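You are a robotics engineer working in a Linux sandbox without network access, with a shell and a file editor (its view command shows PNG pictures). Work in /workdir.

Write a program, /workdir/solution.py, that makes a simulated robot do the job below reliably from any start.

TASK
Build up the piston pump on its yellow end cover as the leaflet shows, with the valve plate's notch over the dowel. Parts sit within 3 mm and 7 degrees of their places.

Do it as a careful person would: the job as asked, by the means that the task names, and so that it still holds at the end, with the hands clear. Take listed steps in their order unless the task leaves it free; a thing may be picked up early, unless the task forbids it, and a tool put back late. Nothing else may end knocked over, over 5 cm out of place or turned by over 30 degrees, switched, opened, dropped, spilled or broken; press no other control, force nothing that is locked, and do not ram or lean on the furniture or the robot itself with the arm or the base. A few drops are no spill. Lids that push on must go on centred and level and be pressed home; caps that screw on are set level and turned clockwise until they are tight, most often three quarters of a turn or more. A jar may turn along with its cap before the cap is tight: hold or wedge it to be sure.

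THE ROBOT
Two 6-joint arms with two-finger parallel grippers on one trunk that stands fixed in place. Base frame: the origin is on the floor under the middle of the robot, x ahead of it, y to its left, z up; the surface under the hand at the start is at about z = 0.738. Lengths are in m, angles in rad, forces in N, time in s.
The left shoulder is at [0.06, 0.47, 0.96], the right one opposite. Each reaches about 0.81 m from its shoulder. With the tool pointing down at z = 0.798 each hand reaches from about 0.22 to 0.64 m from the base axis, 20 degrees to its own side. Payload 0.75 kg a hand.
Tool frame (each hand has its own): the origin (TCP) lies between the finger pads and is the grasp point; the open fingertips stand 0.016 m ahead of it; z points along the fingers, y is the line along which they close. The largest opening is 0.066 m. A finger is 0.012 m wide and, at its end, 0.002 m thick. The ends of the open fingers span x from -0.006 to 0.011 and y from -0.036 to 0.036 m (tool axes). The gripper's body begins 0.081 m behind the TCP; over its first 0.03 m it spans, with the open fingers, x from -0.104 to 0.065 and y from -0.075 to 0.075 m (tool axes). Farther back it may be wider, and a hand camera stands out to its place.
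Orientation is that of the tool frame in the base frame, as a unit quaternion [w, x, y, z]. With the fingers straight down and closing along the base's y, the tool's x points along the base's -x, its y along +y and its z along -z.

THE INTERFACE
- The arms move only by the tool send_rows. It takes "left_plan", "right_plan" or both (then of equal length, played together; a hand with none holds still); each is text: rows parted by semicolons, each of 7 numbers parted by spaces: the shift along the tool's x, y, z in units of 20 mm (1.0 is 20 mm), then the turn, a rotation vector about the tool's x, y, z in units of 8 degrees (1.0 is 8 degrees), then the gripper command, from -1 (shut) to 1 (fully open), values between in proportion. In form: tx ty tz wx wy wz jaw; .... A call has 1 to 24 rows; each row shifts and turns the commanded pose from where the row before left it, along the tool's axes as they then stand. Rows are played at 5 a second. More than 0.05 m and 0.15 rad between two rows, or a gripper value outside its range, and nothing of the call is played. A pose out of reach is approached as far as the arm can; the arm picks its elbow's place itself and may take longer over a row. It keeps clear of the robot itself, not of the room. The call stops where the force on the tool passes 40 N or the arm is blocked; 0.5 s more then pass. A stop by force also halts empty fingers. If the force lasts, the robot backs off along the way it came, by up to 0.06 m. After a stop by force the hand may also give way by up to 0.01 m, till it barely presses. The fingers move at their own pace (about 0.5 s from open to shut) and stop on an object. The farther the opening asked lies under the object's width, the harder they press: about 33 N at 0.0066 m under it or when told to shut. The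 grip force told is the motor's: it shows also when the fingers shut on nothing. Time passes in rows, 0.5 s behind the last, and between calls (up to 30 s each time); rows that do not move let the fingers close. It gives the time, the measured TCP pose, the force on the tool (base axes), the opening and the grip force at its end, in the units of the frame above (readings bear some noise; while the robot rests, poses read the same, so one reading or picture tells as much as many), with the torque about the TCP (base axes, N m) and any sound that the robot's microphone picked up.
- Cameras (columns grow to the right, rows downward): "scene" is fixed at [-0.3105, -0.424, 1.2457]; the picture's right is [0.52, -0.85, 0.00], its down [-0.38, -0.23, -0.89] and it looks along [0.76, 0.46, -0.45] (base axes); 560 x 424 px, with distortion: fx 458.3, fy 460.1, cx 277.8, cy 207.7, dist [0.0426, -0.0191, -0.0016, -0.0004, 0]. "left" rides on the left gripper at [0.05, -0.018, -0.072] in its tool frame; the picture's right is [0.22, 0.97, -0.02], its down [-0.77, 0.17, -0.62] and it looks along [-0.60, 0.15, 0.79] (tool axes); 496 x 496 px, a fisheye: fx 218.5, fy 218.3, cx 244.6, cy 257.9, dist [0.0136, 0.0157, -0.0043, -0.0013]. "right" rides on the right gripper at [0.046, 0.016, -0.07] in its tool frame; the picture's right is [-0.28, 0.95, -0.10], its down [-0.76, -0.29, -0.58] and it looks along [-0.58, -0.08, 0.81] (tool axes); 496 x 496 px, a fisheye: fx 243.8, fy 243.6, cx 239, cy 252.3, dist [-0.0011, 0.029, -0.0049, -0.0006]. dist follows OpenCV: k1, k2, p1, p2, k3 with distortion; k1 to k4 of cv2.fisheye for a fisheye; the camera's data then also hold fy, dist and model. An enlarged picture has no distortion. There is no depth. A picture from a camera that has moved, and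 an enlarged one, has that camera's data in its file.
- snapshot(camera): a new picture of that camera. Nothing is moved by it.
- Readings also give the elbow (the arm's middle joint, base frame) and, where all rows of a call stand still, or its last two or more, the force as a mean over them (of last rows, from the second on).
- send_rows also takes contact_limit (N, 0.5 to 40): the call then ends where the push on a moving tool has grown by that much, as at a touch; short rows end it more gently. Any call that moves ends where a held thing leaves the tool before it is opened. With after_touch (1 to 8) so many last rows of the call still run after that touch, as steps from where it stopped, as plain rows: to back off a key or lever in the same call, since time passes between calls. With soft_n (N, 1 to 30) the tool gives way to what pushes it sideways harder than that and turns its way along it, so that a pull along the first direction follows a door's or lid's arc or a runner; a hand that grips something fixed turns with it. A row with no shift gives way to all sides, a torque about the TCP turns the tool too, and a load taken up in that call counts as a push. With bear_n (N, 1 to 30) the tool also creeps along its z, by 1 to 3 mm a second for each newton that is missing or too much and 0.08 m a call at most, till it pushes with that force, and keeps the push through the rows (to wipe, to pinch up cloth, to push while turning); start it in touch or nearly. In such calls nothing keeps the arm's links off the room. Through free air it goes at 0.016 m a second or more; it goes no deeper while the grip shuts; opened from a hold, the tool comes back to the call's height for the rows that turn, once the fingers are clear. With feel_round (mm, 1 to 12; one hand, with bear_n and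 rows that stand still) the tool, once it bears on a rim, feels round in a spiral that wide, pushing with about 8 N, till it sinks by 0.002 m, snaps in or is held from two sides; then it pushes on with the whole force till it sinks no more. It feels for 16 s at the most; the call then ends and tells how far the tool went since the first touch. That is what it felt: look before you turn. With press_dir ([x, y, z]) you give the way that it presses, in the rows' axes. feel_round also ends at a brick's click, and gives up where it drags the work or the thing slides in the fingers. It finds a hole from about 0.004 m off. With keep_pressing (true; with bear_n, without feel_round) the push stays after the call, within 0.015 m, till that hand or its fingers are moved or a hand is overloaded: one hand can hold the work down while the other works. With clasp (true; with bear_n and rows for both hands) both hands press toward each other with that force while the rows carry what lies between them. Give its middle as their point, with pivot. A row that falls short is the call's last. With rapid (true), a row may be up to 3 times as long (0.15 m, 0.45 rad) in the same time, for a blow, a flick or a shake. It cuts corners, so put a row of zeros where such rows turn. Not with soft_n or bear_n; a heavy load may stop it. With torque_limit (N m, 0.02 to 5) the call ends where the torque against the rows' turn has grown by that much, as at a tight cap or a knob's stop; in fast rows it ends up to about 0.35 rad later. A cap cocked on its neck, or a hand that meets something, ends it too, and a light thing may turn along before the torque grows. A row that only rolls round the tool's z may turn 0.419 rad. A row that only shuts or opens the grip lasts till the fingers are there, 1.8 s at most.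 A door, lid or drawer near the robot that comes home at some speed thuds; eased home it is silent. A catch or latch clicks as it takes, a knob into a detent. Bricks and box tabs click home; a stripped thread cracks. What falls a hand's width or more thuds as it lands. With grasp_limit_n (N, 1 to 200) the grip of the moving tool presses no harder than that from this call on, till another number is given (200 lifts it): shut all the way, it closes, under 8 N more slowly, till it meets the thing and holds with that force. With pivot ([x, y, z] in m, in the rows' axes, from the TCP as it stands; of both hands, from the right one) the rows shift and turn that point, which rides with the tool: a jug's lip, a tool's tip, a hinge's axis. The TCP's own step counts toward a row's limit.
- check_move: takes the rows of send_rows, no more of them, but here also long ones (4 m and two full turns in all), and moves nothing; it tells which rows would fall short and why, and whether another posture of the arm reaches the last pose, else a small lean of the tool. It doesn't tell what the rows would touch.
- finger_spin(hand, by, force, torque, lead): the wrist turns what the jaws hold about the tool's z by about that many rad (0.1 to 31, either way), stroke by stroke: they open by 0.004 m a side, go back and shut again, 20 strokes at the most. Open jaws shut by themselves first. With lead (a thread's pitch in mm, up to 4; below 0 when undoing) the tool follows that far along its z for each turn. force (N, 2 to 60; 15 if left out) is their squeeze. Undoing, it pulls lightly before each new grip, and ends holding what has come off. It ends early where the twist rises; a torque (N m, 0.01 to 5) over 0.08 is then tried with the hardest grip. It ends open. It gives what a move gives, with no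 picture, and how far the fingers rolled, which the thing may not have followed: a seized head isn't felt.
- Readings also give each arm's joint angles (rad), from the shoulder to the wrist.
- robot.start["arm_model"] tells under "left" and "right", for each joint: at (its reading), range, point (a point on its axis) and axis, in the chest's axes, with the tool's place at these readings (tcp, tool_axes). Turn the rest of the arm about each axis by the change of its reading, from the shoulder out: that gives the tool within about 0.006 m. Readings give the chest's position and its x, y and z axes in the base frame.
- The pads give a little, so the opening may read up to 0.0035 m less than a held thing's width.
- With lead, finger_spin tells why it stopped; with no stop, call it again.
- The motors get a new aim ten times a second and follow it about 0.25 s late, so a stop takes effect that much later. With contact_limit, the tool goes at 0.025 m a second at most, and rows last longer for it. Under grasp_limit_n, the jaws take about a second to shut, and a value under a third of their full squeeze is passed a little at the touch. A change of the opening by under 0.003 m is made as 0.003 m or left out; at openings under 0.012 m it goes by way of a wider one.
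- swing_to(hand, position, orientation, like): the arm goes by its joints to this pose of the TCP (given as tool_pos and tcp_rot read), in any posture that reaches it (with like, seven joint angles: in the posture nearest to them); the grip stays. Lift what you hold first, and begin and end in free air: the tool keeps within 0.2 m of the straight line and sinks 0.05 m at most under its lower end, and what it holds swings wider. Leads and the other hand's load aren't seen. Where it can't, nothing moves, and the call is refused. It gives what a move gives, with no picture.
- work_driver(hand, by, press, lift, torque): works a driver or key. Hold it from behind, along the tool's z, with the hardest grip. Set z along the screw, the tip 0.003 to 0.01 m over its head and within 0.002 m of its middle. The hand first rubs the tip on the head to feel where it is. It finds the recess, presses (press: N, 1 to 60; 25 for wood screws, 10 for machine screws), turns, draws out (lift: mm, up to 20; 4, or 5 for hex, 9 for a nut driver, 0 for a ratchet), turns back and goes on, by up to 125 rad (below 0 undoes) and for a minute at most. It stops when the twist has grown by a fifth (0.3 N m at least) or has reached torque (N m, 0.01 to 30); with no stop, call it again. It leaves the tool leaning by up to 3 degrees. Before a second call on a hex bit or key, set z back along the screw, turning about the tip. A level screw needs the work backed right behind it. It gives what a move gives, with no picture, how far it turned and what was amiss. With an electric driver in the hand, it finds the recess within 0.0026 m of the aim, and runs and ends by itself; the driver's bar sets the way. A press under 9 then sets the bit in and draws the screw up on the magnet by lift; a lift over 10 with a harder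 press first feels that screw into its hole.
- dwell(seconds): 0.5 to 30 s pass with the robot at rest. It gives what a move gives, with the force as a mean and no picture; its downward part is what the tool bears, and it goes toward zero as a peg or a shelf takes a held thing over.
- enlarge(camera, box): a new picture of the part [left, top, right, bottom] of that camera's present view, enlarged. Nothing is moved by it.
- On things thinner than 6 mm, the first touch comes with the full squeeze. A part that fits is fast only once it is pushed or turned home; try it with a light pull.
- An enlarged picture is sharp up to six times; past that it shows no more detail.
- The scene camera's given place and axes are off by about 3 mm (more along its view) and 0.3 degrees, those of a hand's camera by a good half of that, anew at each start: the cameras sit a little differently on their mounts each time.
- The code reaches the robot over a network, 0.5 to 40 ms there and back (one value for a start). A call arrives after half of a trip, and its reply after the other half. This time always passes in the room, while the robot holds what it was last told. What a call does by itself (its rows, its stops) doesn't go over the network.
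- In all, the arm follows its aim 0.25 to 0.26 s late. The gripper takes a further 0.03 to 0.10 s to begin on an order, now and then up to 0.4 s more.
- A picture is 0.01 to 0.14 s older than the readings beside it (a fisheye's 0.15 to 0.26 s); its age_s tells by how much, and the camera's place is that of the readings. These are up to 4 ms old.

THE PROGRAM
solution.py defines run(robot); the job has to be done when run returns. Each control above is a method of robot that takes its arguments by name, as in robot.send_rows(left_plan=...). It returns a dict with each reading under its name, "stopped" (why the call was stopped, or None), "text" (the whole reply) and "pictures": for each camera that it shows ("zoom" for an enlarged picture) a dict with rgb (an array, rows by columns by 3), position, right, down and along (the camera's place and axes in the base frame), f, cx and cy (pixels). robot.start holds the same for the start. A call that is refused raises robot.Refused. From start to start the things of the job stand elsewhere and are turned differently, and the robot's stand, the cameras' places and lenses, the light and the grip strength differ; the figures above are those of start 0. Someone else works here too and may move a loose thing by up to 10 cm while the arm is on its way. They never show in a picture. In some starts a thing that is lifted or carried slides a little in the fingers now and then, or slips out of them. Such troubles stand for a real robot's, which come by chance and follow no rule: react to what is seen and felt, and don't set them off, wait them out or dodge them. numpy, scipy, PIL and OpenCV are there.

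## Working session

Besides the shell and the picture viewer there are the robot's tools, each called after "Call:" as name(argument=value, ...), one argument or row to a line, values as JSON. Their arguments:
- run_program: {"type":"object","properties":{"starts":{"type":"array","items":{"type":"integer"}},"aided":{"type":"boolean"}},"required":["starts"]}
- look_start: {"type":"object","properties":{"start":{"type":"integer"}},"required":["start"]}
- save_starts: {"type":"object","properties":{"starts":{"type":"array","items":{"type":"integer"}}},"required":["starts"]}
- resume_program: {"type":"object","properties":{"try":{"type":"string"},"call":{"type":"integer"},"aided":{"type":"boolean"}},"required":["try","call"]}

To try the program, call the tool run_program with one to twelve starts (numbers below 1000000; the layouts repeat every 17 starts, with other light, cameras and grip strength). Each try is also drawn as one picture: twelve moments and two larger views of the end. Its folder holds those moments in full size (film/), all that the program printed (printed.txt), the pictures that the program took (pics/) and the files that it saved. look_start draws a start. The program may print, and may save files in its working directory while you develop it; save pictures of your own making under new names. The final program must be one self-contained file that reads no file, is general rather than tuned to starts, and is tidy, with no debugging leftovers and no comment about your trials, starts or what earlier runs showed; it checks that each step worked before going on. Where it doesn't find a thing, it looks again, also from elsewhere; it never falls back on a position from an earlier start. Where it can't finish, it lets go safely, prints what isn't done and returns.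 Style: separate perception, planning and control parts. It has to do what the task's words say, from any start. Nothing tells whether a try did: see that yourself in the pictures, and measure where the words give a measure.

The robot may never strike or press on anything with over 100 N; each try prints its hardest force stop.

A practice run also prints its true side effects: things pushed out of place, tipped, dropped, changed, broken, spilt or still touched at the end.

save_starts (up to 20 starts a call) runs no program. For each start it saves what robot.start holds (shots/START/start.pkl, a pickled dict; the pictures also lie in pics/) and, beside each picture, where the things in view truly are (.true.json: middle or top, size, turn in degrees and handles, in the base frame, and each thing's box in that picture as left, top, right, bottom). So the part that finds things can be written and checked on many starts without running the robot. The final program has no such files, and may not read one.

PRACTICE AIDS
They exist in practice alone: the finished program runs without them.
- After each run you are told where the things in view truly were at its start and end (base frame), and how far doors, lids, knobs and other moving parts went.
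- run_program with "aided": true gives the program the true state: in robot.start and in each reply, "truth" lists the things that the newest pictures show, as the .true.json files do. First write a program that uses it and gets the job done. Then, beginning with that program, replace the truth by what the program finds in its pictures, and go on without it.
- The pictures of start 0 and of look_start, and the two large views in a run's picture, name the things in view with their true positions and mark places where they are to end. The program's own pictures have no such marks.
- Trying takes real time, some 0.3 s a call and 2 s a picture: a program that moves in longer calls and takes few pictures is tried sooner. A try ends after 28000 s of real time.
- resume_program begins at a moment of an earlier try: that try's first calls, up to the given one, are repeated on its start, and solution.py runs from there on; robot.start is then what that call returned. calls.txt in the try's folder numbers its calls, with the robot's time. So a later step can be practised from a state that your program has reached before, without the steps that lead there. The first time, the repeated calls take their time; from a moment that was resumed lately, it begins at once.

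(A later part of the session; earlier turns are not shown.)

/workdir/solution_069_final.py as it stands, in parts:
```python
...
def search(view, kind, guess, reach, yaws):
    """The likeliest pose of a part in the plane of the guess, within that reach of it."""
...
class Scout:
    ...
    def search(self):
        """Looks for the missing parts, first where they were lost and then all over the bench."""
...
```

Call:
run_program(
  starts=[252,255,256,257,258,259,260,261,262,263,270,271],
)

```text
start 252: the program ran to its end; ended at 1390 s after 1272 calls; force stops 0; side effects: none; picture: runs/069_start252/film.png
truly, at the start (base frame, m): valve plate middle [0.354, 0.099, 0.758], turned 105.0 degrees; cylinder barrel middle [0.332, -0.113, 0.758], turned -101.0 degrees; barrel spring middle [0.415, 0.127, 0.751], turned 5.0 degrees; ball guide middle [0.591, 0.284, 0.744], turned 67.0 degrees; retainer plate middle [0.359, 0.186, 0.757], turned 82.0 degrees; drive shaft middle [0.486, -0.352, 0.805], turned -131.0 degrees; thrust plate middle [0.365, 0.275, 0.759], turned 46.0 degrees; pump piston middle [0.328, -0.242, 0.764], turned 97.0 degrees; pump piston middle [0.329, -0.334, 0.764], turned 79.0 degrees; pump piston middle [0.351, -0.287, 0.764], turned 5.0 degrees; pump piston middle [0.345, -0.422, 0.764], turned -77.0 degrees; pump piston middle [0.415, -0.178, 0.764], turned -154.0 degrees; pump piston middle [0.537, -0.147, 0.764], turned 83.0 degrees; pump piston middle [0.562, -0.26, 0.764], turned -127.0 degrees; pump end cover middle [0.482, -0.041, 0.755], turned -85.0 degrees; parts board middle [0.407, 0.184, 0.747], turned -93.0 degrees
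truly, at the end (base frame, m): valve plate middle [0.482, -0.041, 0.772], turned -86.0 degrees; cylinder barrel middle [0.482, -0.041, 0.798], turned -84.0 degrees; barrel spring middle [0.483, -0.041, 0.826], turned 26.0 degrees; ball guide middle [0.482, -0.04, 0.84], turned 112.0 degrees; retainer plate middle [0.482, -0.041, 0.842], turned 173.0 degrees; drive shaft middle [0.482, -0.041, 0.811], turned 171.0 degrees; thrust plate middle [0.481, -0.04, 0.855], turned -20.0 degrees; pump piston middle [0.466, -0.051, 0.823], turned 45.0 degrees; pump piston middle [0.464, -0.034, 0.823], turned -16.0 degrees; pump piston middle [0.48, -0.06, 0.822], turned 1.0 degrees; pump piston middle [0.493, -0.024, 0.823], turned 99.0 degrees; pump piston middle [0.502, -0.039, 0.823], turned -57.0 degrees; pump piston middle [0.496, -0.055, 0.823], turned 145.0 degrees; pump piston middle [0.476, -0.022, 0.823], turned 89.0 degrees; piston block middle [0.47, -0.288, 0.751], turned -97.0 degrees; parts board middle [0.407, 0.184, 0.747], turned -94.0 degrees
The pump is built up.

start 255: the program ran to its end; ended at 1392 s after 1252 calls; force stops 0; side effects: none; picture: runs/069_start255/film.png
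truly, at the start (base frame, m): valve plate middle [0.4, 0.194, 0.764], turned 22.0 degrees; cylinder barrel middle [0.671, 0.183, 0.764], turned -27.0 degrees; barrel spring middle [0.501, 0.265, 0.757], turned 157.0 degrees; ball guide middle [0.595, 0.38, 0.75], turned 25.0 degrees; retainer plate middle [0.38, 0.108, 0.762], turned 76.0 degrees; drive shaft middle [0.417, -0.388, 0.811], turned -79.0 degrees; thrust plate middle [0.421, 0.279, 0.765], turned -1.0 degrees; pump piston middle [0.282, -0.06, 0.769], turned -112.0 degrees; pump piston middle [0.252, -0.28, 0.769], turned -88.0 degrees; pump piston middle [0.362, -0.353, 0.773], turned -48.0 degrees; pump piston middle [0.263, -0.355, 0.769], turned -37.0 degrees; pump piston middle [0.536, -0.181, 0.769], turned -76.0 degrees; pump piston middle [0.397, -0.164, 0.769], turned -95.0 degrees; pump piston middle [0.411, -0.347, 0.773], turned 35.0 degrees; parts board middle [0.447, 0.182, 0.752], turned -104.0 degrees; pump end cover middle [0.456, -0.071, 0.761], turned -121.0 degrees
truly, at the end (base frame, m): valve plate middle [0.457, -0.071, 0.778], turned -122.0 degrees; cylinder barrel middle [0.457, -0.071, 0.804], turned -18.0 degrees; barrel spring middle [0.457, -0.071, 0.832], turned 161.0 degrees; ball guide middle [0.457, -0.071, 0.846], turned -4.0 degrees; retainer plate middle [0.457, -0.071, 0.848], turned 136.0 degrees; drive shaft middle [0.457, -0.071, 0.817], turned -79.0 degrees; thrust plate middle [0.456, -0.071, 0.862], turned -48.0 degrees; pump piston middle [0.474, -0.082, 0.829], turned -73.0 degrees; pump piston middle [0.437, -0.069, 0.829], turned 158.0 degrees; pump piston middle [0.446, -0.055, 0.829], turned -166.0 degrees; pump piston middle [0.443, -0.085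, 0.828], turned -96.0 degrees; pump piston middle [0.459, -0.091, 0.829], turned -4.0 degrees; pump piston middle [0.475, -0.065, 0.829], turned 20.0 degrees; pump piston middle [0.463, -0.053, 0.829], turned -126.0 degrees; piston block middle [0.386, -0.328, 0.757], turned -81.0 degrees; parts board middle [0.446, 0.182, 0.752], turned -103.0 degrees
Trying again: the retainer plate sits tight on its spigot
The pump is built up.

start 256: the program ran to its end; ended at 1555 s after 1370 calls; force stops 0; side effects: none; picture: runs/069_start256/film.png
truly, at the start (base frame, m): valve plate middle [0.353, 0.166, 0.767], turned -117.0 degrees; cylinder barrel middle [0.399, 0.404, 0.767], turned -154.0 degrees; barrel spring middle [0.319, -0.126, 0.751], turned 77.0 degrees; ball guide middle [0.537, 0.054, 0.753], turned -9.0 degrees; retainer plate middle [0.359, 0.078, 0.765], turned 94.0 degrees; drive shaft middle [0.488, -0.4, 0.814], turned 135.0 degrees; thrust plate middle [0.346, 0.254, 0.768], turned 71.0 degrees; pump piston middle [0.361, -0.173, 0.772], turned 40.0 degrees; pump piston middle [0.352, -0.249, 0.772], turned -156.0 degrees; pump piston middle [0.323, -0.227, 0.772], turned -110.0 degrees; pump piston middle [0.331, -0.489, 0.772], turned 5.0 degrees; pump piston middle [0.556, -0.164, 0.772], turned 115.0 degrees; pump piston middle [0.502, -0.221, 0.772], turned -159.0 degrees; pump piston middle [0.561, -0.34, 0.772], turned 98.0 degrees; pump end cover middle [0.453, -0.089, 0.764], turned -130.0 degrees; parts board middle [0.4, 0.169, 0.755], turned -86.0 degrees
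truly, at the end (base frame, m): valve plate middle [0.453, -0.089, 0.781], turned -131.0 degrees; cylinder barrel middle [0.452, -0.088, 0.807], turned -129.0 degrees; ball guide middle [0.452, -0.088, 0.849], turned 54.0 degrees; retainer plate middle [0.452, -0.089, 0.851], turned 130.0 degrees; drive shaft middle [0.452, -0.088, 0.82], turned 126.0 degrees; thrust plate middle [0.453, -0.088, 0.864], turned 73.0 degrees; pump piston middle [0.467, -0.101, 0.832], turned 85.0 degrees; pump piston middle [0.444, -0.071, 0.832], turned 51.0 degrees; pump piston middle [0.461, -0.071, 0.832], turned -158.0 degrees; pump piston middle [0.452, -0.108, 0.831], turned 120.0 degrees; pump piston middle [0.471, -0.084, 0.832], turned -47.0 degrees; pump piston middle [0.437, -0.101, 0.832], turned 77.0 degrees; piston block middle [0.464, -0.337, 0.76], turned -91.0 degrees; parts board middle [0.4, 0.169, 0.755], turned -86.0 degrees; pump end cover middle [0.453, -0.089, 0.764], turned -130.0 degrees; leaflet middle [0.713, -0.161, 0.878], turned -78.0 degrees
Trying again: the arm cannot go there
Trying again: the retainer plate sits tight on its spigot
The pump is built up.

start 257: the program ran to its end; ended at 1640 s after 1445 calls; force stops 0; side effects: none; picture: runs/069_start257/film.png
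truly, at the start (base frame, m): valve plate middle [0.36, 0.288, 0.763], turned 90.0 degrees; cylinder barrel middle [0.432, 0.316, 0.772], turned -5.0 degrees; barrel spring middle [0.604, 0.11, 0.747], turned 55.0 degrees; ball guide middle [0.366, -0.057, 0.749], turned 84.0 degrees; retainer plate middle [0.379, 0.113, 0.761], turned -82.0 degrees; drive shaft middle [0.505, -0.367, 0.81], turned -65.0 degrees; thrust plate middle [0.369, 0.201, 0.764], turned -172.0 degrees; pump piston middle [0.543, -0.187, 0.768], turned 102.0 degrees; pump piston middle [0.355, -0.375, 0.768], turned -61.0 degrees; pump piston middle [0.376, -0.282, 0.768], turned 104.0 degrees; pump piston middle [0.412, -0.46, 0.768], turned -44.0 degrees; pump piston middle [0.588, -0.105, 0.768], turned 4.0 degrees; pump piston middle [0.486, -0.183, 0.768], turned -44.0 degrees; pump piston middle [0.563, -0.237, 0.768], turned 58.0 degrees; parts board middle [0.417, 0.206, 0.751], turned -84.0 degrees; pump end cover middle [0.491, -0.069, 0.76], turned -140.0 degrees
truly, at the end (base frame, m): valve plate middle [0.491, -0.068, 0.777], turned -142.0 degrees; cylinder barrel middle [0.49, -0.068, 0.803], turned 67.0 degrees; barrel spring middle [0.49, -0.068, 0.831], turned 82.0 degrees; ball guide middle [0.49, -0.068, 0.845], turned 128.0 degrees; retainer plate middle [0.49, -0.068, 0.847], turned -36.0 degrees; drive shaft middle [0.49, -0.068, 0.816], turned -88.0 degrees; thrust plate middle [0.49, -0.067, 0.86], turned 170.0 degrees; pump piston middle [0.472, -0.061, 0.828], turned 7.0 degrees; pump piston middle [0.473, -0.077, 0.828], turned -94.0 degrees; pump piston middle [0.51, -0.067, 0.828], turned -151.0 degrees; pump piston middle [0.501, -0.052, 0.828], turned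 150.0 degrees; pump piston middle [0.487, -0.087, 0.827], turned 17.0 degrees; pump piston middle [0.503, -0.083, 0.828], turned 10.0 degrees; pump piston middle [0.485, -0.049, 0.828], turned -81.0 degrees; piston block middle [0.479, -0.305, 0.756], turned -88.0 degrees; parts board middle [0.415, 0.206, 0.751], turned -84.0 degrees
Trying again: the retainer plate sits tight on its spigot
The pump is built up.

start 258: the program ran to its end; ended at 1450 s after 1311 calls; force stops 0; side effects: none; picture: runs/069_start258/film.png
truly, at the start (base frame, m): valve plate middle [0.409, 0.213, 0.762], turned 133.0 degrees; cylinder barrel middle [0.534, 0.191, 0.771], turned 143.0 degrees; barrel spring middle [0.335, 0.102, 0.746], turned -169.0 degrees; ball guide middle [0.558, 0.344, 0.757], turned -39.0 degrees; retainer plate middle [0.422, 0.299, 0.76], turned 62.0 degrees; drive shaft middle [0.445, -0.307, 0.809], turned -83.0 degrees; thrust plate middle [0.437, 0.386, 0.763], turned -44.0 degrees; pump piston middle [0.321, -0.093, 0.767], turned 8.0 degrees; pump piston middle [0.411, -0.215, 0.771], turned -136.0 degrees; pump piston middle [0.332, -0.216, 0.767], turned 153.0 degrees; pump piston middle [0.531, -0.364, 0.767], turned -16.0 degrees; pump piston middle [0.552, -0.014, 0.767], turned -3.0 degrees; pump piston middle [0.573, -0.14, 0.767], turned -121.0 degrees; pump piston middle [0.55, -0.233, 0.767], turned 113.0 degrees; pump end cover middle [0.449, 0.012, 0.759], turned -74.0 degrees; piston block middle [0.432, -0.24, 0.755], turned -100.0 degrees
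truly, at the end (base frame, m): valve plate middle [0.449, 0.012, 0.776], turned -75.0 degrees; cylinder barrel middle [0.449, 0.011, 0.802], turned -176.0 degrees; barrel spring middle [0.449, 0.011, 0.83], turned -132.0 degrees; ball guide middle [0.45, 0.011, 0.844], turned -3.0 degrees; retainer plate middle [0.449, 0.011, 0.846], turned 81.0 degrees; drive shaft middle [0.449, 0.011, 0.815], turned -139.0 degrees; thrust plate middle [0.449, 0.012, 0.859], turned -73.0 degrees; pump piston middle [0.466, 0.0, 0.827], turned 46.0 degrees; pump piston middle [0.43, 0.014, 0.827], turned 119.0 degrees; pump piston middle [0.435, -0.003, 0.827], turned 87.0 degrees; pump piston middle [0.44, 0.027, 0.827], turned -154.0 degrees; pump piston middle [0.451, -0.009, 0.827], turned 4.0 degrees; pump piston middle [0.457, 0.029, 0.827], turned 39.0 degrees; pump piston middle [0.468, 0.016, 0.827], turned -130.0 degrees; parts board middle [0.47, 0.292, 0.75], turned -99.0 degrees; piston block middle [0.432, -0.241, 0.755], turned -101.0 degrees
Trying again: stopped in row 5 (right hand): the held thing left the tool; the commanded pose is now the measured one
The pump is built up.

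start 259: the program ran to its end; ended at 1484 s after 1310 calls; force stops 0; side effects: none; picture: runs/069_start259/film.png
truly, at the start (base frame, m): valve plate middle [0.404, 0.115, 0.767], turned -147.0 degrees; cylinder barrel middle [0.519, 0.116, 0.776], turned 91.0 degrees; barrel spring middle [0.494, 0.43, 0.751], turned -161.0 degrees; ball guide middle [0.611, 0.325, 0.753], turned 29.0 degrees; retainer plate middle [0.404, 0.203, 0.765], turned -68.0 degrees; drive shaft middle [0.48, -0.335, 0.814], turned -79.0 degrees; thrust plate middle [0.402, 0.291, 0.768], turned -44.0 degrees; pump piston middle [0.329, -0.239, 0.772], turned 6.0 degrees; pump piston middle [0.377, -0.277, 0.772], turned -3.0 degrees; pump piston middle [0.355, -0.322, 0.772], turned -56.0 degrees; pump piston middle [0.382, -0.413, 0.772], turned 29.0 degrees; pump piston middle [0.439, -0.137, 0.772], turned -90.0 degrees; pump piston middle [0.56, -0.236, 0.772], turned 149.0 degrees; pump piston middle [0.48, -0.293, 0.776], turned 160.0 degrees; parts board middle [0.451, 0.204, 0.755], turned -89.0 degrees; pump end cover middle [0.484, -0.02, 0.764], turned -73.0 degrees
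truly, at the end (base frame, m): valve plate middle [0.484, -0.02, 0.781], turned -74.0 degrees; cylinder barrel middle [0.484, -0.021, 0.807], turned 134.0 degrees; barrel spring middle [0.484, -0.021, 0.834], turned -165.0 degrees; ball guide middle [0.484, -0.021, 0.848], turned 29.0 degrees; retainer plate middle [0.484, -0.021, 0.851], turned -72.0 degrees; drive shaft middle [0.484, -0.02, 0.82], turned -110.0 degrees; thrust plate middle [0.484, -0.02, 0.864], turned -85.0 degrees; pump piston middle [0.486, -0.04, 0.831], turned 10.0 degrees; pump piston middle [0.47, -0.034, 0.831], turned -48.0 degrees; pump piston middle [0.465, -0.018, 0.831], turned -147.0 degrees; pump piston middle [0.501, -0.032, 0.831], turned -38.0 degrees; piston block middle [0.457, -0.272, 0.76], turned -91.0 degrees; parts board middle [0.451, 0.204, 0.755], turned -89.0 degrees
Trying again: stopped in row 1 (left hand): the held thing left the tool; the commanded pose is now the measured one
The pump is built up.

start 260: the program ran to its end; ended at 666 s after 571 calls; force stops 0; side effects: none; picture: runs/069_start260/film.png
truly, at the start (base frame, m): valve plate middle [0.325, 0.175, 0.766], turned -170.0 degrees; cylinder barrel middle [0.34, -0.086, 0.766], turned -158.0 degrees; barrel spring middle [0.569, 0.177, 0.75], turned -95.0 degrees; ball guide middle [0.386, 0.387, 0.761], turned -169.0 degrees; retainer plate middle [0.319, 0.264, 0.764], turned 117.0 degrees; drive shaft middle [0.534, -0.327, 0.813], turned -52.0 degrees; thrust plate middle [0.315, 0.351, 0.767], turned -155.0 degrees; pump piston middle [0.401, -0.271, 0.771], turned 53.0 degrees; pump piston middle [0.326, -0.292, 0.771], turned 10.0 degrees; pump piston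 middle [0.357, -0.329, 0.771], turned 136.0 degrees; pump piston middle [0.414, -0.376, 0.771], turned -3.0 degrees; pump piston middle [0.403, -0.148, 0.771], turned 180.0 degrees; pump piston middle [0.53, -0.243, 0.775], turned -157.0 degrees; pump piston middle [0.68, -0.278, 0.771], turned 122.0 degrees; pump end cover middle [0.483, -0.006, 0.763], turned -80.0 degrees; parts board middle [0.368, 0.266, 0.754], turned -87.0 degrees
truly, at the end (base frame, m): valve plate middle [0.483, -0.005, 0.78], turned -80.0 degrees; cylinder barrel middle [0.338, -0.064, 0.773], turned 157.0 degrees; barrel spring middle [0.569, 0.177, 0.75], turned -95.0 degrees; retainer plate middle [0.319, 0.264, 0.764], turned 117.0 degrees; drive shaft middle [0.483, -0.006, 0.819], turned -41.0 degrees; thrust plate middle [0.315, 0.351, 0.767], turned -155.0 degrees; pump piston middle [0.401, -0.271, 0.771], turned 53.0 degrees; pump piston middle [0.326, -0.292, 0.771], turned 10.0 degrees; pump piston middle [0.357, -0.329, 0.771], turned 136.0 degrees; pump piston middle [0.414, -0.376, 0.771], turned -3.0 degrees; pump piston middle [0.403, -0.148, 0.771], turned 180.0 degrees; pump piston middle [0.53, -0.244, 0.775], turned -158.0 degrees; pump piston middle [0.68, -0.278, 0.771], turned 122.0 degrees; parts board middle [0.368, 0.266, 0.754], turned -87.0 degrees; piston block middle [0.505, -0.265, 0.759], turned -88.0 degrees
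Trying again: the cylinder barrel is no longer where it was
Trying again: stopped in row 14 (right hand): the held thing left the tool; the commanded pose is now the measured one
Stopping, as the cylinder barrel cannot be found. Not fitted: cylinder barrel, spring, ball guide, retainer plate, piston, piston, piston, piston, piston, piston, piston, thrust plate.

start 261: the program ran to its end; ended at 2376 s after 2014 calls; force stops 0; side effects: none; picture: runs/069_start261/film.png
truly, at the start (base frame, m): valve plate middle [0.332, 0.149, 0.763], turned -123.0 degrees; cylinder barrel middle [0.523, 0.415, 0.763], turned -133.0 degrees; barrel spring middle [0.46, 0.132, 0.756], turned -96.0 degrees; ball guide middle [0.534, 0.187, 0.749], turned -146.0 degrees; retainer plate middle [0.315, 0.235, 0.762], turned -56.0 degrees; drive shaft middle [0.523, -0.304, 0.81], turned -2.0 degrees; thrust plate middle [0.297, 0.322, 0.764], turned 46.0 degrees; pump piston middle [0.35, -0.009, 0.769], turned -81.0 degrees; pump piston middle [0.338, -0.127, 0.769], turned -38.0 degrees; pump piston middle [0.344, -0.267, 0.769], turned 119.0 degrees; pump piston middle [0.56, -0.389, 0.769], turned -72.0 degrees; pump piston middle [0.609, -0.031, 0.769], turned 28.0 degrees; pump piston middle [0.591, -0.142, 0.769], turned 30.0 degrees; pump piston middle [0.609, -0.231, 0.769], turned -24.0 degrees; parts board middle [0.361, 0.245, 0.752], turned -79.0 degrees; pump end cover middle [0.475, -0.008, 0.761], turned -60.0 degrees
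truly, at the end (base frame, m): valve plate middle [0.475, -0.009, 0.777], turned -60.0 degrees; cylinder barrel middle [0.476, -0.009, 0.803], turned -161.0 degrees; barrel spring middle [0.476, -0.01, 0.831], turned -136.0 degrees; ball guide middle [0.476, -0.01, 0.845], turned -91.0 degrees; retainer plate middle [0.54, 0.335, 0.744], turned -160.0 degrees; drive shaft middle [0.476, -0.009, 0.816], turned 41.0 degrees; thrust plate middle [0.297, 0.321, 0.764], turned 46.0 degrees; pump piston middle [0.35, -0.009, 0.769], turned -81.0 degrees; pump piston middle [0.338, -0.127, 0.769], turned -38.0 degrees; pump piston middle [0.344, -0.267, 0.769], turned 119.0 degrees; pump piston middle [0.56, -0.389, 0.769], turned -72.0 degrees; pump piston middle [0.609, -0.031, 0.769], turned 28.0 degrees; pump piston middle [0.591, -0.142, 0.769], turned 30.0 degrees; pump piston middle [0.609, -0.231, 0.769], turned -24.0 degrees; piston block middle [0.487, -0.246, 0.756], turned -79.0 degrees; parts board middle [0.361, 0.245, 0.752], turned -79.0 degrees
Trying again: stopped in row 5 (left hand): the held thing left the tool; the commanded pose is now the measured one
Trying again: the retainer plate does not go in
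Trying again: the retainer plate does not go in
Trying again: the retainer plate does not go in
Trying again: the retainer plate does not go in
Trying again: the retainer plate does not go in
Trying again: the retainer plate does not go in
Trying again: the retainer plate does not go in
Stopping, as the retainer plate does not go in. Not fitted: retainer plate, piston, piston, piston, piston, piston, piston, piston, thrust plate.

start 262: the program ran to its end; ended at 1517 s after 1340 calls; force stops 0; side effects: none; picture: runs/069_start262/film.png
truly, at the start (base frame, m): valve plate middle [0.444, 0.083, 0.765], turned 97.0 degrees; cylinder barrel middle [0.579, 0.1, 0.774], turned 24.0 degrees; barrel spring middle [0.339, -0.061, 0.749], turned 131.0 degrees; ball guide middle [0.32, 0.175, 0.751], turned -171.0 degrees; retainer plate middle [0.433, 0.17, 0.764], turned 93.0 degrees; drive shaft middle [0.514, -0.389, 0.812], turned -68.0 degrees; thrust plate middle [0.422, 0.258, 0.766], turned 63.0 degrees; pump piston middle [0.337, -0.097, 0.771], turned 75.0 degrees; pump piston middle [0.456, -0.31, 0.775], turned 119.0 degrees; pump piston middle [0.374, -0.337, 0.771], turned -86.0 degrees; pump piston middle [0.533, -0.475, 0.771], turned 144.0 degrees; pump piston middle [0.53, -0.236, 0.771], turned 100.0 degrees; pump piston middle [0.506, -0.305, 0.775], turned -66.0 degrees; pump piston middle [0.602, -0.315, 0.771], turned -28.0 degrees; parts board middle [0.48, 0.176, 0.754], turned -83.0 degrees; piston block middle [0.483, -0.328, 0.758], turned -85.0 degrees
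truly, at the end (base frame, m): valve plate middle [0.51, -0.086, 0.779], turned -96.0 degrees; cylinder barrel middle [0.509, -0.086, 0.805], turned 63.0 degrees; ball guide middle [0.509, -0.086, 0.847], turned -128.0 degrees; retainer plate middle [0.509, -0.086, 0.849], turned 114.0 degrees; drive shaft middle [0.509, -0.086, 0.818], turned -96.0 degrees; thrust plate middle [0.509, -0.086, 0.863], turned 62.0 degrees; pump piston middle [0.491, -0.094, 0.83], turned 79.0 degrees; pump piston middle [0.504, -0.105, 0.83], turned -79.0 degrees; pump piston middle [0.521, -0.071, 0.83], turned -32.0 degrees; pump piston middle [0.491, -0.077, 0.83], turned 9.0 degrees; pump piston middle [0.505, -0.067, 0.83], turned 151.0 degrees; pump piston middle [0.521, -0.101, 0.83], turned 44.0 degrees; piston block middle [0.486, -0.328, 0.758], turned -85.0 degrees; parts board middle [0.479, 0.177, 0.754], turned -83.0 degrees; pump end cover middle [0.51, -0.086, 0.762], turned -93.0 degrees
The pump is built up.

start 263: the program ran to its end; ended at 1415 s after 1254 calls; force stops 0; side effects: none; picture: runs/069_start263/film.png
truly, at the start (base frame, m): valve plate middle [0.318, 0.069, 0.764], turned 165.0 degrees; cylinder barrel middle [0.295, 0.353, 0.764], turned -167.0 degrees; barrel spring middle [0.337, 0.129, 0.757], turned -56.0 degrees; ball guide middle [0.583, 0.195, 0.75], turned -78.0 degrees; retainer plate middle [0.281, 0.148, 0.763], turned 120.0 degrees; drive shaft middle [0.709, -0.261, 0.811], turned 48.0 degrees; thrust plate middle [0.246, 0.229, 0.765], turned 142.0 degrees; pump piston middle [0.555, -0.328, 0.77], turned -10.0 degrees; pump piston middle [0.541, -0.245, 0.77], turned -139.0 degrees; pump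 piston middle [0.596, -0.403, 0.77], turned 15.0 degrees; pump piston middle [0.719, -0.377, 0.77], turned -145.0 degrees; pump piston middle [0.643, 0.007, 0.77], turned 97.0 degrees; pump piston middle [0.658, -0.194, 0.774], turned -132.0 degrees; pump piston middle [0.612, -0.367, 0.77], turned 118.0 degrees; parts board middle [0.326, 0.169, 0.753], turned -66.0 degrees; pump end cover middle [0.558, -0.027, 0.761], turned -58.0 degrees
truly, at the end (base frame, m): valve plate middle [0.558, -0.027, 0.778], turned -59.0 degrees; cylinder barrel middle [0.558, -0.028, 0.804], turned -58.0 degrees; barrel spring middle [0.558, -0.028, 0.832], turned -30.0 degrees; ball guide middle [0.558, -0.028, 0.846], turned -58.0 degrees; retainer plate middle [0.559, -0.028, 0.848], turned 147.0 degrees; drive shaft middle [0.558, -0.027, 0.817], turned 19.0 degrees; thrust plate middle [0.558, -0.027, 0.861], turned -159.0 degrees; pump piston middle [0.561, -0.008, 0.829], turned 173.0 degrees; pump piston middle [0.575, -0.017, 0.829], turned -39.0 degrees; pump piston middle [0.577, -0.034, 0.829], turned 104.0 degrees; pump piston middle [0.548, -0.044, 0.829], turned -134.0 degrees; pump piston middle [0.545, -0.014, 0.829], turned -49.0 degrees; pump piston middle [0.539, -0.03, 0.829], turned 159.0 degrees; pump piston middle [0.565, -0.046, 0.829], turned -180.0 degrees; parts board middle [0.325, 0.169, 0.753], turned -66.0 degrees; piston block middle [0.648, -0.226, 0.757], turned -53.0 degrees
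The pump is built up.

start 270: the program ran to its end; ended at 1336 s after 1231 calls; force stops 0; side effects: none; picture: runs/069_start270/film.png
truly, at the start (base frame, m): valve plate middle [0.345, 0.037, 0.755], turned -37.0 degrees; cylinder barrel middle [0.562, 0.061, 0.755], turned 4.0 degrees; barrel spring middle [0.315, 0.319, 0.739], turned 141.0 degrees; ball guide middle [0.534, 0.29, 0.741], turned 99.0 degrees; retainer plate middle [0.328, 0.123, 0.753], turned 94.0 degrees; drive shaft middle [0.571, -0.392, 0.802], turned -81.0 degrees; thrust plate middle [0.308, 0.209, 0.756], turned 122.0 degrees; pump piston middle [0.405, -0.116, 0.76], turned -150.0 degrees; pump piston middle [0.527, -0.183, 0.76], turned 6.0 degrees; pump piston middle [0.378, -0.276, 0.76], turned 66.0 degrees; pump piston middle [0.415, -0.36, 0.76], turned 171.0 degrees; pump piston middle [0.559, -0.188, 0.76], turned 105.0 degrees; pump piston middle [0.627, -0.246, 0.76], turned 64.0 degrees; pump piston middle [0.661, -0.19, 0.76], turned -154.0 degrees; parts board middle [0.374, 0.133, 0.743], turned -78.0 degrees; pump end cover middle [0.502, -0.083, 0.752], turned -66.0 degrees
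truly, at the end (base frame, m): valve plate middle [0.502, -0.083, 0.769], turned -67.0 degrees; cylinder barrel middle [0.5, -0.083, 0.795], turned 89.0 degrees; barrel spring middle [0.5, -0.083, 0.823], turned -103.0 degrees; ball guide middle [0.5, -0.083, 0.837], turned 165.0 degrees; retainer plate middle [0.5, -0.083, 0.839], turned -167.0 degrees; drive shaft middle [0.501, -0.083, 0.808], turned -68.0 degrees; thrust plate middle [0.501, -0.083, 0.852], turned 140.0 degrees; pump piston middle [0.518, -0.075, 0.82], turned -44.0 degrees; pump piston middle [0.505, -0.064, 0.82], turned -174.0 degrees; pump piston middle [0.488, -0.098, 0.82], turned 31.0 degrees; pump piston middle [0.481, -0.083, 0.82], turned 104.0 degrees; pump piston middle [0.488, -0.068, 0.82], turned -8.0 degrees; pump piston middle [0.518, -0.092, 0.82], turned -178.0 degrees; pump piston middle [0.505, -0.102, 0.819], turned -107.0 degrees; piston block middle [0.531, -0.337, 0.748], turned -75.0 degrees; parts board middle [0.373, 0.133, 0.743], turned -78.0 degrees
The pump is built up.

start 271: the program ran to its end; ended at 1537 s after 1365 calls; force stops 0; side effects: none; picture: runs/069_start271/film.png
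truly, at the start (base frame, m): valve plate middle [0.365, 0.216, 0.762], turned 169.0 degrees; cylinder barrel middle [0.459, 0.339, 0.771], turned -1.0 degrees; barrel spring middle [0.627, 0.239, 0.746], turned 116.0 degrees; ball guide middle [0.365, 0.039, 0.748], turned 75.0 degrees; retainer plate middle [0.382, 0.13, 0.76], turned -77.0 degrees; drive shaft middle [0.555, -0.31, 0.809], turned 74.0 degrees; thrust plate middle [0.348, 0.302, 0.763], turned -1.0 degrees; pump piston middle [0.394, -0.197, 0.767], turned -79.0 degrees; pump piston middle [0.486, -0.241, 0.771], turned -9.0 degrees; pump piston middle [0.398, -0.297, 0.767], turned -145.0 degrees; pump piston middle [0.387, -0.4, 0.767], turned -77.0 degrees; pump piston middle [0.564, 0.002, 0.767], turned -154.0 degrees; pump piston middle [0.534, -0.228, 0.771], turned -6.0 degrees; pump piston middle [0.603, -0.145, 0.767], turned 21.0 degrees; piston block middle [0.515, -0.255, 0.755], turned -75.0 degrees; pump end cover middle [0.483, -0.009, 0.759], turned -76.0 degrees
truly, at the end (base frame, m): valve plate middle [0.483, -0.009, 0.776], turned -77.0 degrees; cylinder barrel middle [0.484, -0.01, 0.802], turned 27.0 degrees; barrel spring middle [0.483, -0.01, 0.829], turned 138.0 degrees; ball guide middle [0.484, -0.01, 0.843], turned 161.0 degrees; retainer plate middle [0.484, -0.01, 0.846], turned -75.0 degrees; drive shaft middle [0.484, -0.01, 0.815], turned 3.0 degrees; thrust plate middle [0.484, -0.01, 0.859], turned 10.0 degrees; pump piston middle [0.469, -0.023, 0.826], turned -141.0 degrees; pump piston middle [0.492, 0.007, 0.826], turned 139.0 degrees; pump piston middle [0.465, -0.006, 0.826], turned 116.0 degrees; pump piston middle [0.484, -0.03, 0.826], turned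 -58.0 degrees; pump piston middle [0.475, 0.007, 0.826], turned -14.0 degrees; pump piston middle [0.5, -0.022, 0.826], turned 54.0 degrees; pump piston middle [0.503, -0.006, 0.826], turned 134.0 degrees; parts board middle [0.412, 0.225, 0.75], turned -79.0 degrees; piston block middle [0.517, -0.254, 0.755], turned -76.0 degrees
Trying again: the retainer plate sits tight on its spigot
The pump is built up.
```

```bash
cd /workdir; ls runs | tail -12; ls runs/$(ls runs | tail -1)
```

```text
069_start252
069_start255
069_start256
069_start257
069_start258
069_start259
069_start260
069_start261
069_start262
069_start263
069_start270
069_start271
calls.txt
film
film.png
pics
printed.txt
solution.py
```

View /workdir/runs/069_start260/film.png

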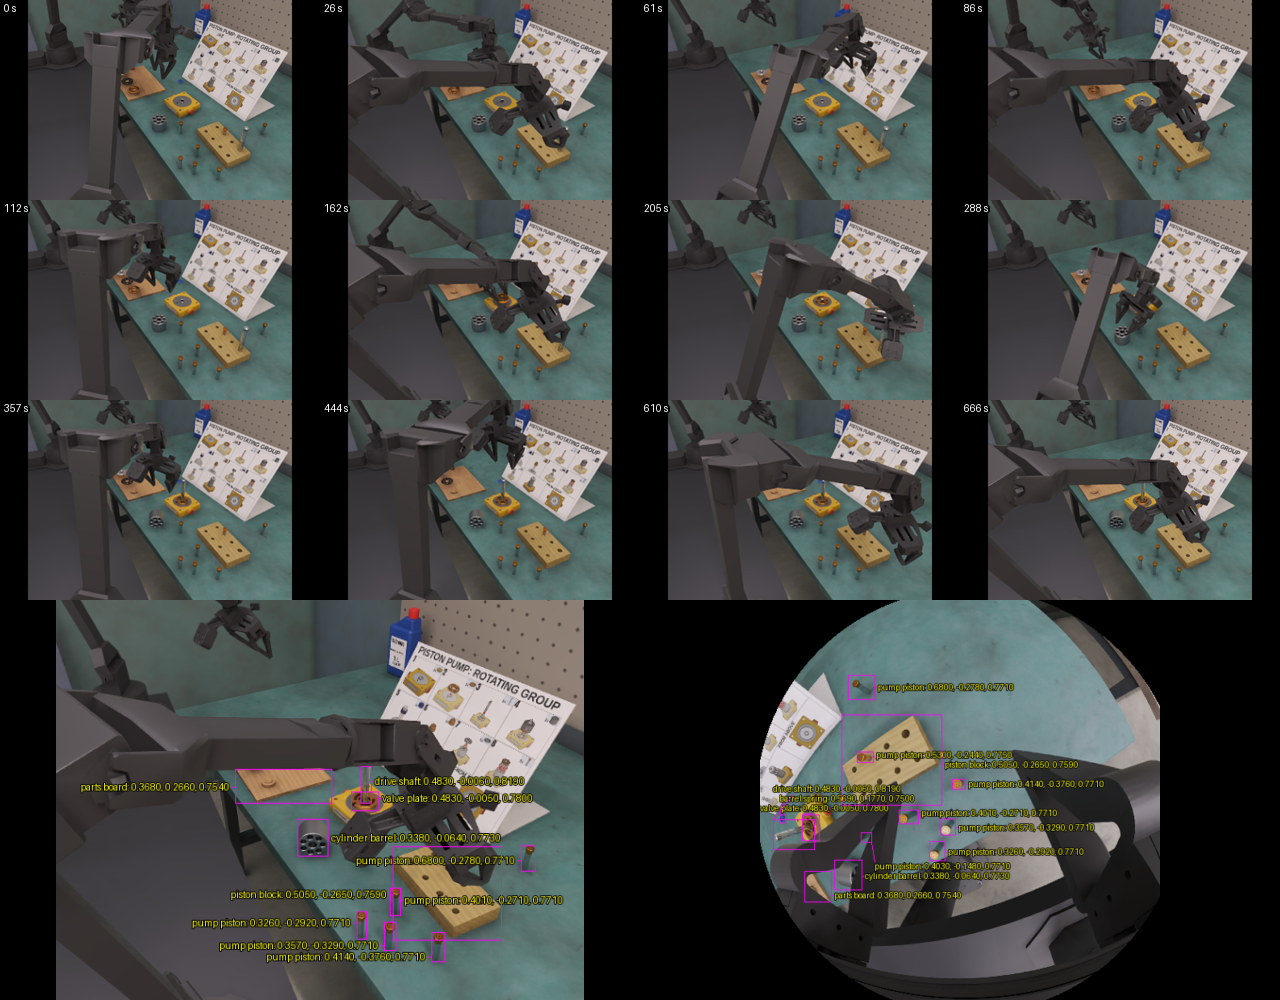

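View /workdir/runs/069_start261/film.png

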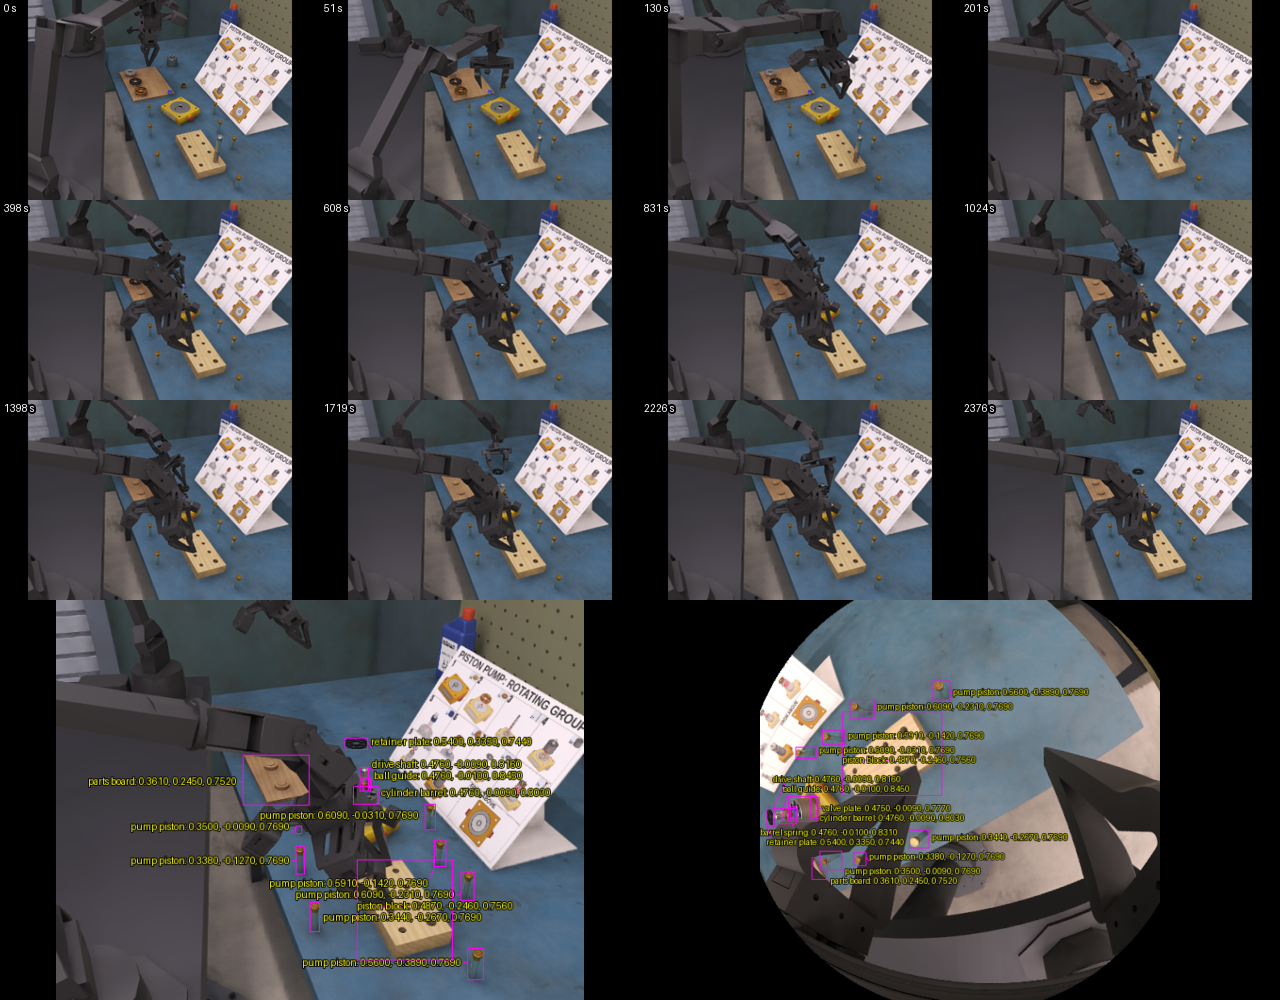

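```bash
cd /workdir && for s in 260 261 258 259; do echo $s; grep -vE "^[0-9]+ [0-9.]+ s (send_rows|enlarge|snapshot)$" runs/069_start$s/calls.txt | head -20; ls runs/069_start$s/pics | wc -l;  ls runs/069_start$s/pics | head -4;  ls runs/069_start$s/film; done
```

```text
260
3 6.9 s swing_to
6 15.0 s swing_to
258 321.4 s swing_to
271 336.6 s swing_to
320
000_left.json
000_left.png
000_right.json
000_right.png
00_0s.png
01_26s.png
02_61s.png
03_86s.png
04_112s.png
05_162s.png
06_205s.png
07_288s.png
08_357s.png
09_444s.png
10_610s.png
11_666s.png
261
3 7.1 s swing_to
6 15.3 s swing_to
393 456.6 s swing_to
395 460.5 s swing_to
586
000_left.json
000_left.png
000_right.json
000_right.png
00_0s.png
01_51s.png
02_130s.png
03_201s.png
04_398s.png
05_608s.png
06_831s.png
07_1024s.png
08_1398s.png
09_1719s.png
10_2226s.png
11_2376s.png
258
3 6.8 s swing_to
6 14.8 s swing_to
780 880.0 s swing_to
784 885.5 s swing_to
464
000_left.json
000_left.png
000_right.json
000_right.png
00_0s.png
01_51s.png
02_96s.png
03_136s.png
04_222s.png
05_340s.png
06_525s.png
07_690s.png
08_851s.png
09_996s.png
10_1227s.png
11_1450s.png
259
3 6.9 s swing_to
6 15.0 s swing_to
137 157.8 s swing_to
139 161.7 s swing_to
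424
000_left.json
000_left.png
000_right.json
000_right.png
00_0s.png
01_51s.png
02_89s.png
03_146s.png
04_238s.png
05_374s.png
06_517s.png
07_711s.png
08_876s.png
09_1079s.png
10_1260s.png
11_1484s.png
```

```bash
cd /workdir && ls tools; cat tools/pp.py | head -30; python3 - <<'E'
import re
n=0
for l in open('runs/069_start261/calls.txt'):
    c,t,_,k=l.split()[:4]
    if k in('enlarge','snapshot'):
        n+=1
        if 370<int(c)<760: print(f'{c}:{n}{k[0]}',end=' ')
E
ls runs/069_start261/pics | sed -n '200,215p'
```

```text
build.sh
chart.py
ck.py
cov.py
cov.sh
drv.py
dz.py
ent.py
fits.py
ins.py
j.py
lib.py
lint.py
m1.py
m2.py
m3.py
m4.py
m5.py
mont.py
p2.py
p3.py
pics.py
pl.py
plot.py
pp.py
prior.py
refit.py
rt.py
rt2.py
sp.py
ss.py
st.py
steps.py
sub.py
sw.py
swv.py
t.sh
truth.py
x.sh
# pp.py RUNDIR call,call,lo-hi [w] [cols] -> v/a.png  (no hooks needed)
import sys,glob,cv2,numpy as np
run=glob.glob('/workdir/runs/'+sys.argv[1])[0]
fs=sorted((int(f.split('/')[-1].split('_')[0]),f) for f in glob.glob(run+'/pics/*.png'))
w=int(sys.argv[3]) if len(sys.argv)>3 else 400;cols=int(sys.argv[4]) if len(sys.argv)>4 else 4
ims=[]
for c in sys.argv[2].split(','):
    lo,hi=(c.split('-')*2)[:2]
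    for k,f in fs:
        if int(lo)<=k<=int(hi):
            im=cv2.resize(cv2.imread(f),(w,w),interpolation=cv2.INTER_AREA);cv2.putText(im,f.split('/')[-1],(4,16),0,.5,(0,255,255));ims.append(im)
print(len(ims));ims=ims[:24]
while len(ims)%cols: ims.append(ims[0]*0)
cv2.imwrite('/workdir/v/a.png',np.vstack([np.hstack(ims[i:i+cols]) for i in range(0,len(ims),cols)]))
373:103e 377:104e 397:105e 402:106s 403:107e 408:108e 409:109e 412:110e 413:111e 429:112e 430:113e 431:114e 435:115e 459:116e 460:117e 461:118e 465:119e 469:120e 479:121e 485:122e 486:123e 487:124e 488:125e 492:126e 507:127e 516:128e 526:129e 547:130e 556:131e 557:132e 558:133e 559:134e 562:135e 579:136e 596:137e 613:138e 631:139e 644:140e 657:141e 662:142e 665:143e 687:144e 688:145e 689:146e 690:147e 693:148e 710:149e 720:150e 731:151e 748:152e 758:153e 759:154e 1389_zoom.png
139_right.json
139_right.png
1401_zoom.json
1401_zoom.png
140_zoom.json
140_zoom.png
1418_zoom.json
1418_zoom.png
141_zoom.json
141_zoom.png
1425_zoom.json
1425_zoom.png
1426_zoom.json
1426_zoom.png
1427_zoom.json
```

```bash
cd /workdir && python3 tools/pp.py 069_start261 370-562 300 6
```

```text
32
```

View /workdir/v/a.png

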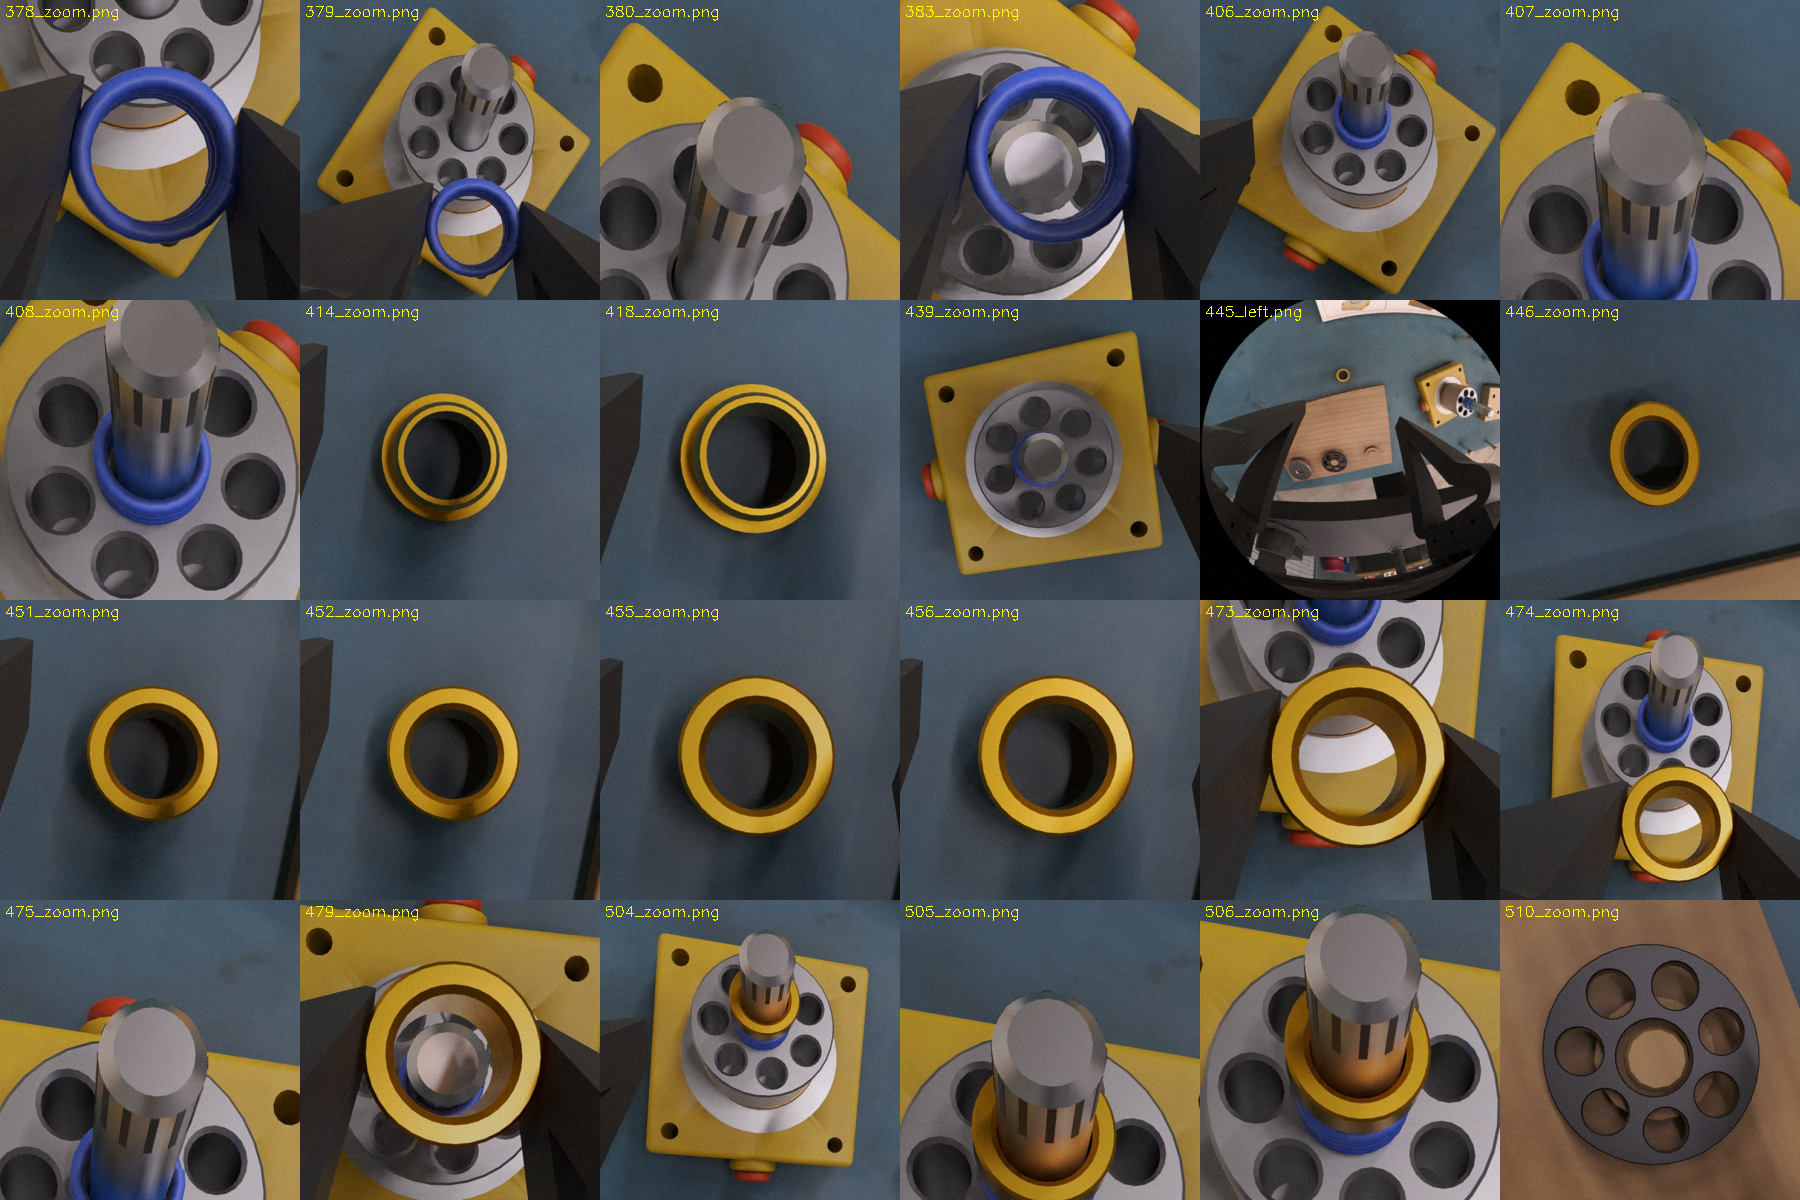

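```bash
cd /workdir && python3 - <<'E'
import glob,re,os
rows=[]
whole=0
for d in sorted(glob.glob('runs/*')):
    if int(os.path.basename(d)[:3])<20: continue
    t=d+'/trace.txt'
    if os.path.exists(t):
        L=open(t).read().split('\n')
        if not L or not L[0].strip(): continue
        if int(L[0].split()[0])>20: continue
        whole+=1
        last=None;npick=0;z=None
        for l in L:
            if ' PICK ' in l: last=re.search(r'PICK ([a-z ]+)',l)[1];npick+=1;tp=l.split()[1]
            if 'follow' in l: z=l.split('follow')[1][:26]
            if 'TROUBLE' in l and ('left the tool' in l or 'not in the fingers' in l): print(os.path.basename(d),last,npick,tp,l.split()[1],z,l.split('TROUBLE')[1][:34])
print(whole)
E
```

```text
040_start8 piston  9 818/1124 884/1276  [534.06 -66.21 885.65] [-  stopped in row 1 (right hand): th
043_start8 piston  15 1353/3135 1442/3425  [552.86 -14.89 840.51] [0  stopped in row 8 (left hand): the
046_start121 retainer plate  6 467/539 504/605  [378.8  104.83 781.31] [   stopped in row 14 (right hand): t
046_start122 valve plate  1 123/144 161/183  [420.08  79.   812.42] [   stopped in row 6 (left hand): the
046_start122 piston  9 813/1373 873/1597  [451.97 -17.38 950.79] [-  stopped in row 4 (left hand): the
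046_start124 valve plate  1 119/153 156/187  [329.65 175.96 846.68] [   stopped in row 6 (left hand): the
046_start129 valve plate  1 120/152 151/183  [427.88 123.43 830.58] [   stopped in row 12 (left hand): th
046_start130 valve plate  1 118/146 146/171  [355.49 129.56 796.91] [   stopped in row 4 (left hand): the
046_start130 valve plate  2 166/194 202/231  [348.43 115.99 798.18] [   stopped in row 3 (left hand): the
046_start130 valve plate  3 224/255 254/286  [312.03 121.83 791.25] [-  the valve plate is not in the fin
046_start130 retainer plate  10 645/709 686/744  [335.33 223.32 794.01] [   stopped in row 7 (left hand): the
049_start143 valve plate  1 130/125 163/150  [444.49  92.74 784.34] [-  stopped in row 4 (left hand): the
049_start151 piston  9 792/1494 877/1723  [ 497.71 -143.15  960.47]  stopped in row 1 (left hand): the
049_start151 piston  10 941/1904 979/1950  [ 507.31 -148.    959.59]  stopped in row 2 (left hand): the
049_start151 piston  12 1162/2535 1197/2598  [ 498.71 -115.98  954.99]  stopped in row 1 (left hand): the
053_start144 retainer plate  8 564/502 609/537  [276.09 138.12 792.86] [   stopped in row 6 (right hand): th
054_start175 drive shaft  2 175/174 232/218  [472.14 -12.5  927.01] [   stopped in row 4 (right hand): th
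054_start176 valve plate  1 150/153 180/176  [327.77 157.4  828.53] [   stopped in row 11 (left hand): th
054_start176 piston  12 1069/2030 1090/2046  [ 335.67 -133.1   811.97]  stopped in row 4 (right hand): th
054_start176 piston  15 1347/2804 1378/2825  [600.16 -35.86 810.02] [-  stopped in row 1 (right hand): th
054_start182 piston  9 663/909 682/922  [ 395.87 -115.11  827.55]  stopped in row 7 (right hand): th
066_start240 piston  13 1149/4643 1166/4673  [ 352.57 -384.08  813.66]  stopped in row 5 (right hand): th
066_start240 piston  16 1428/5562 1454/5599  [ 369.43 -168.39  814.26]  stopped in row 5 (right hand): th
066_start249 cylinder barrel  3 312/367 354/408  [562.55 130.05 807.72] [-  stopped in row 5 (left hand): the
92
```

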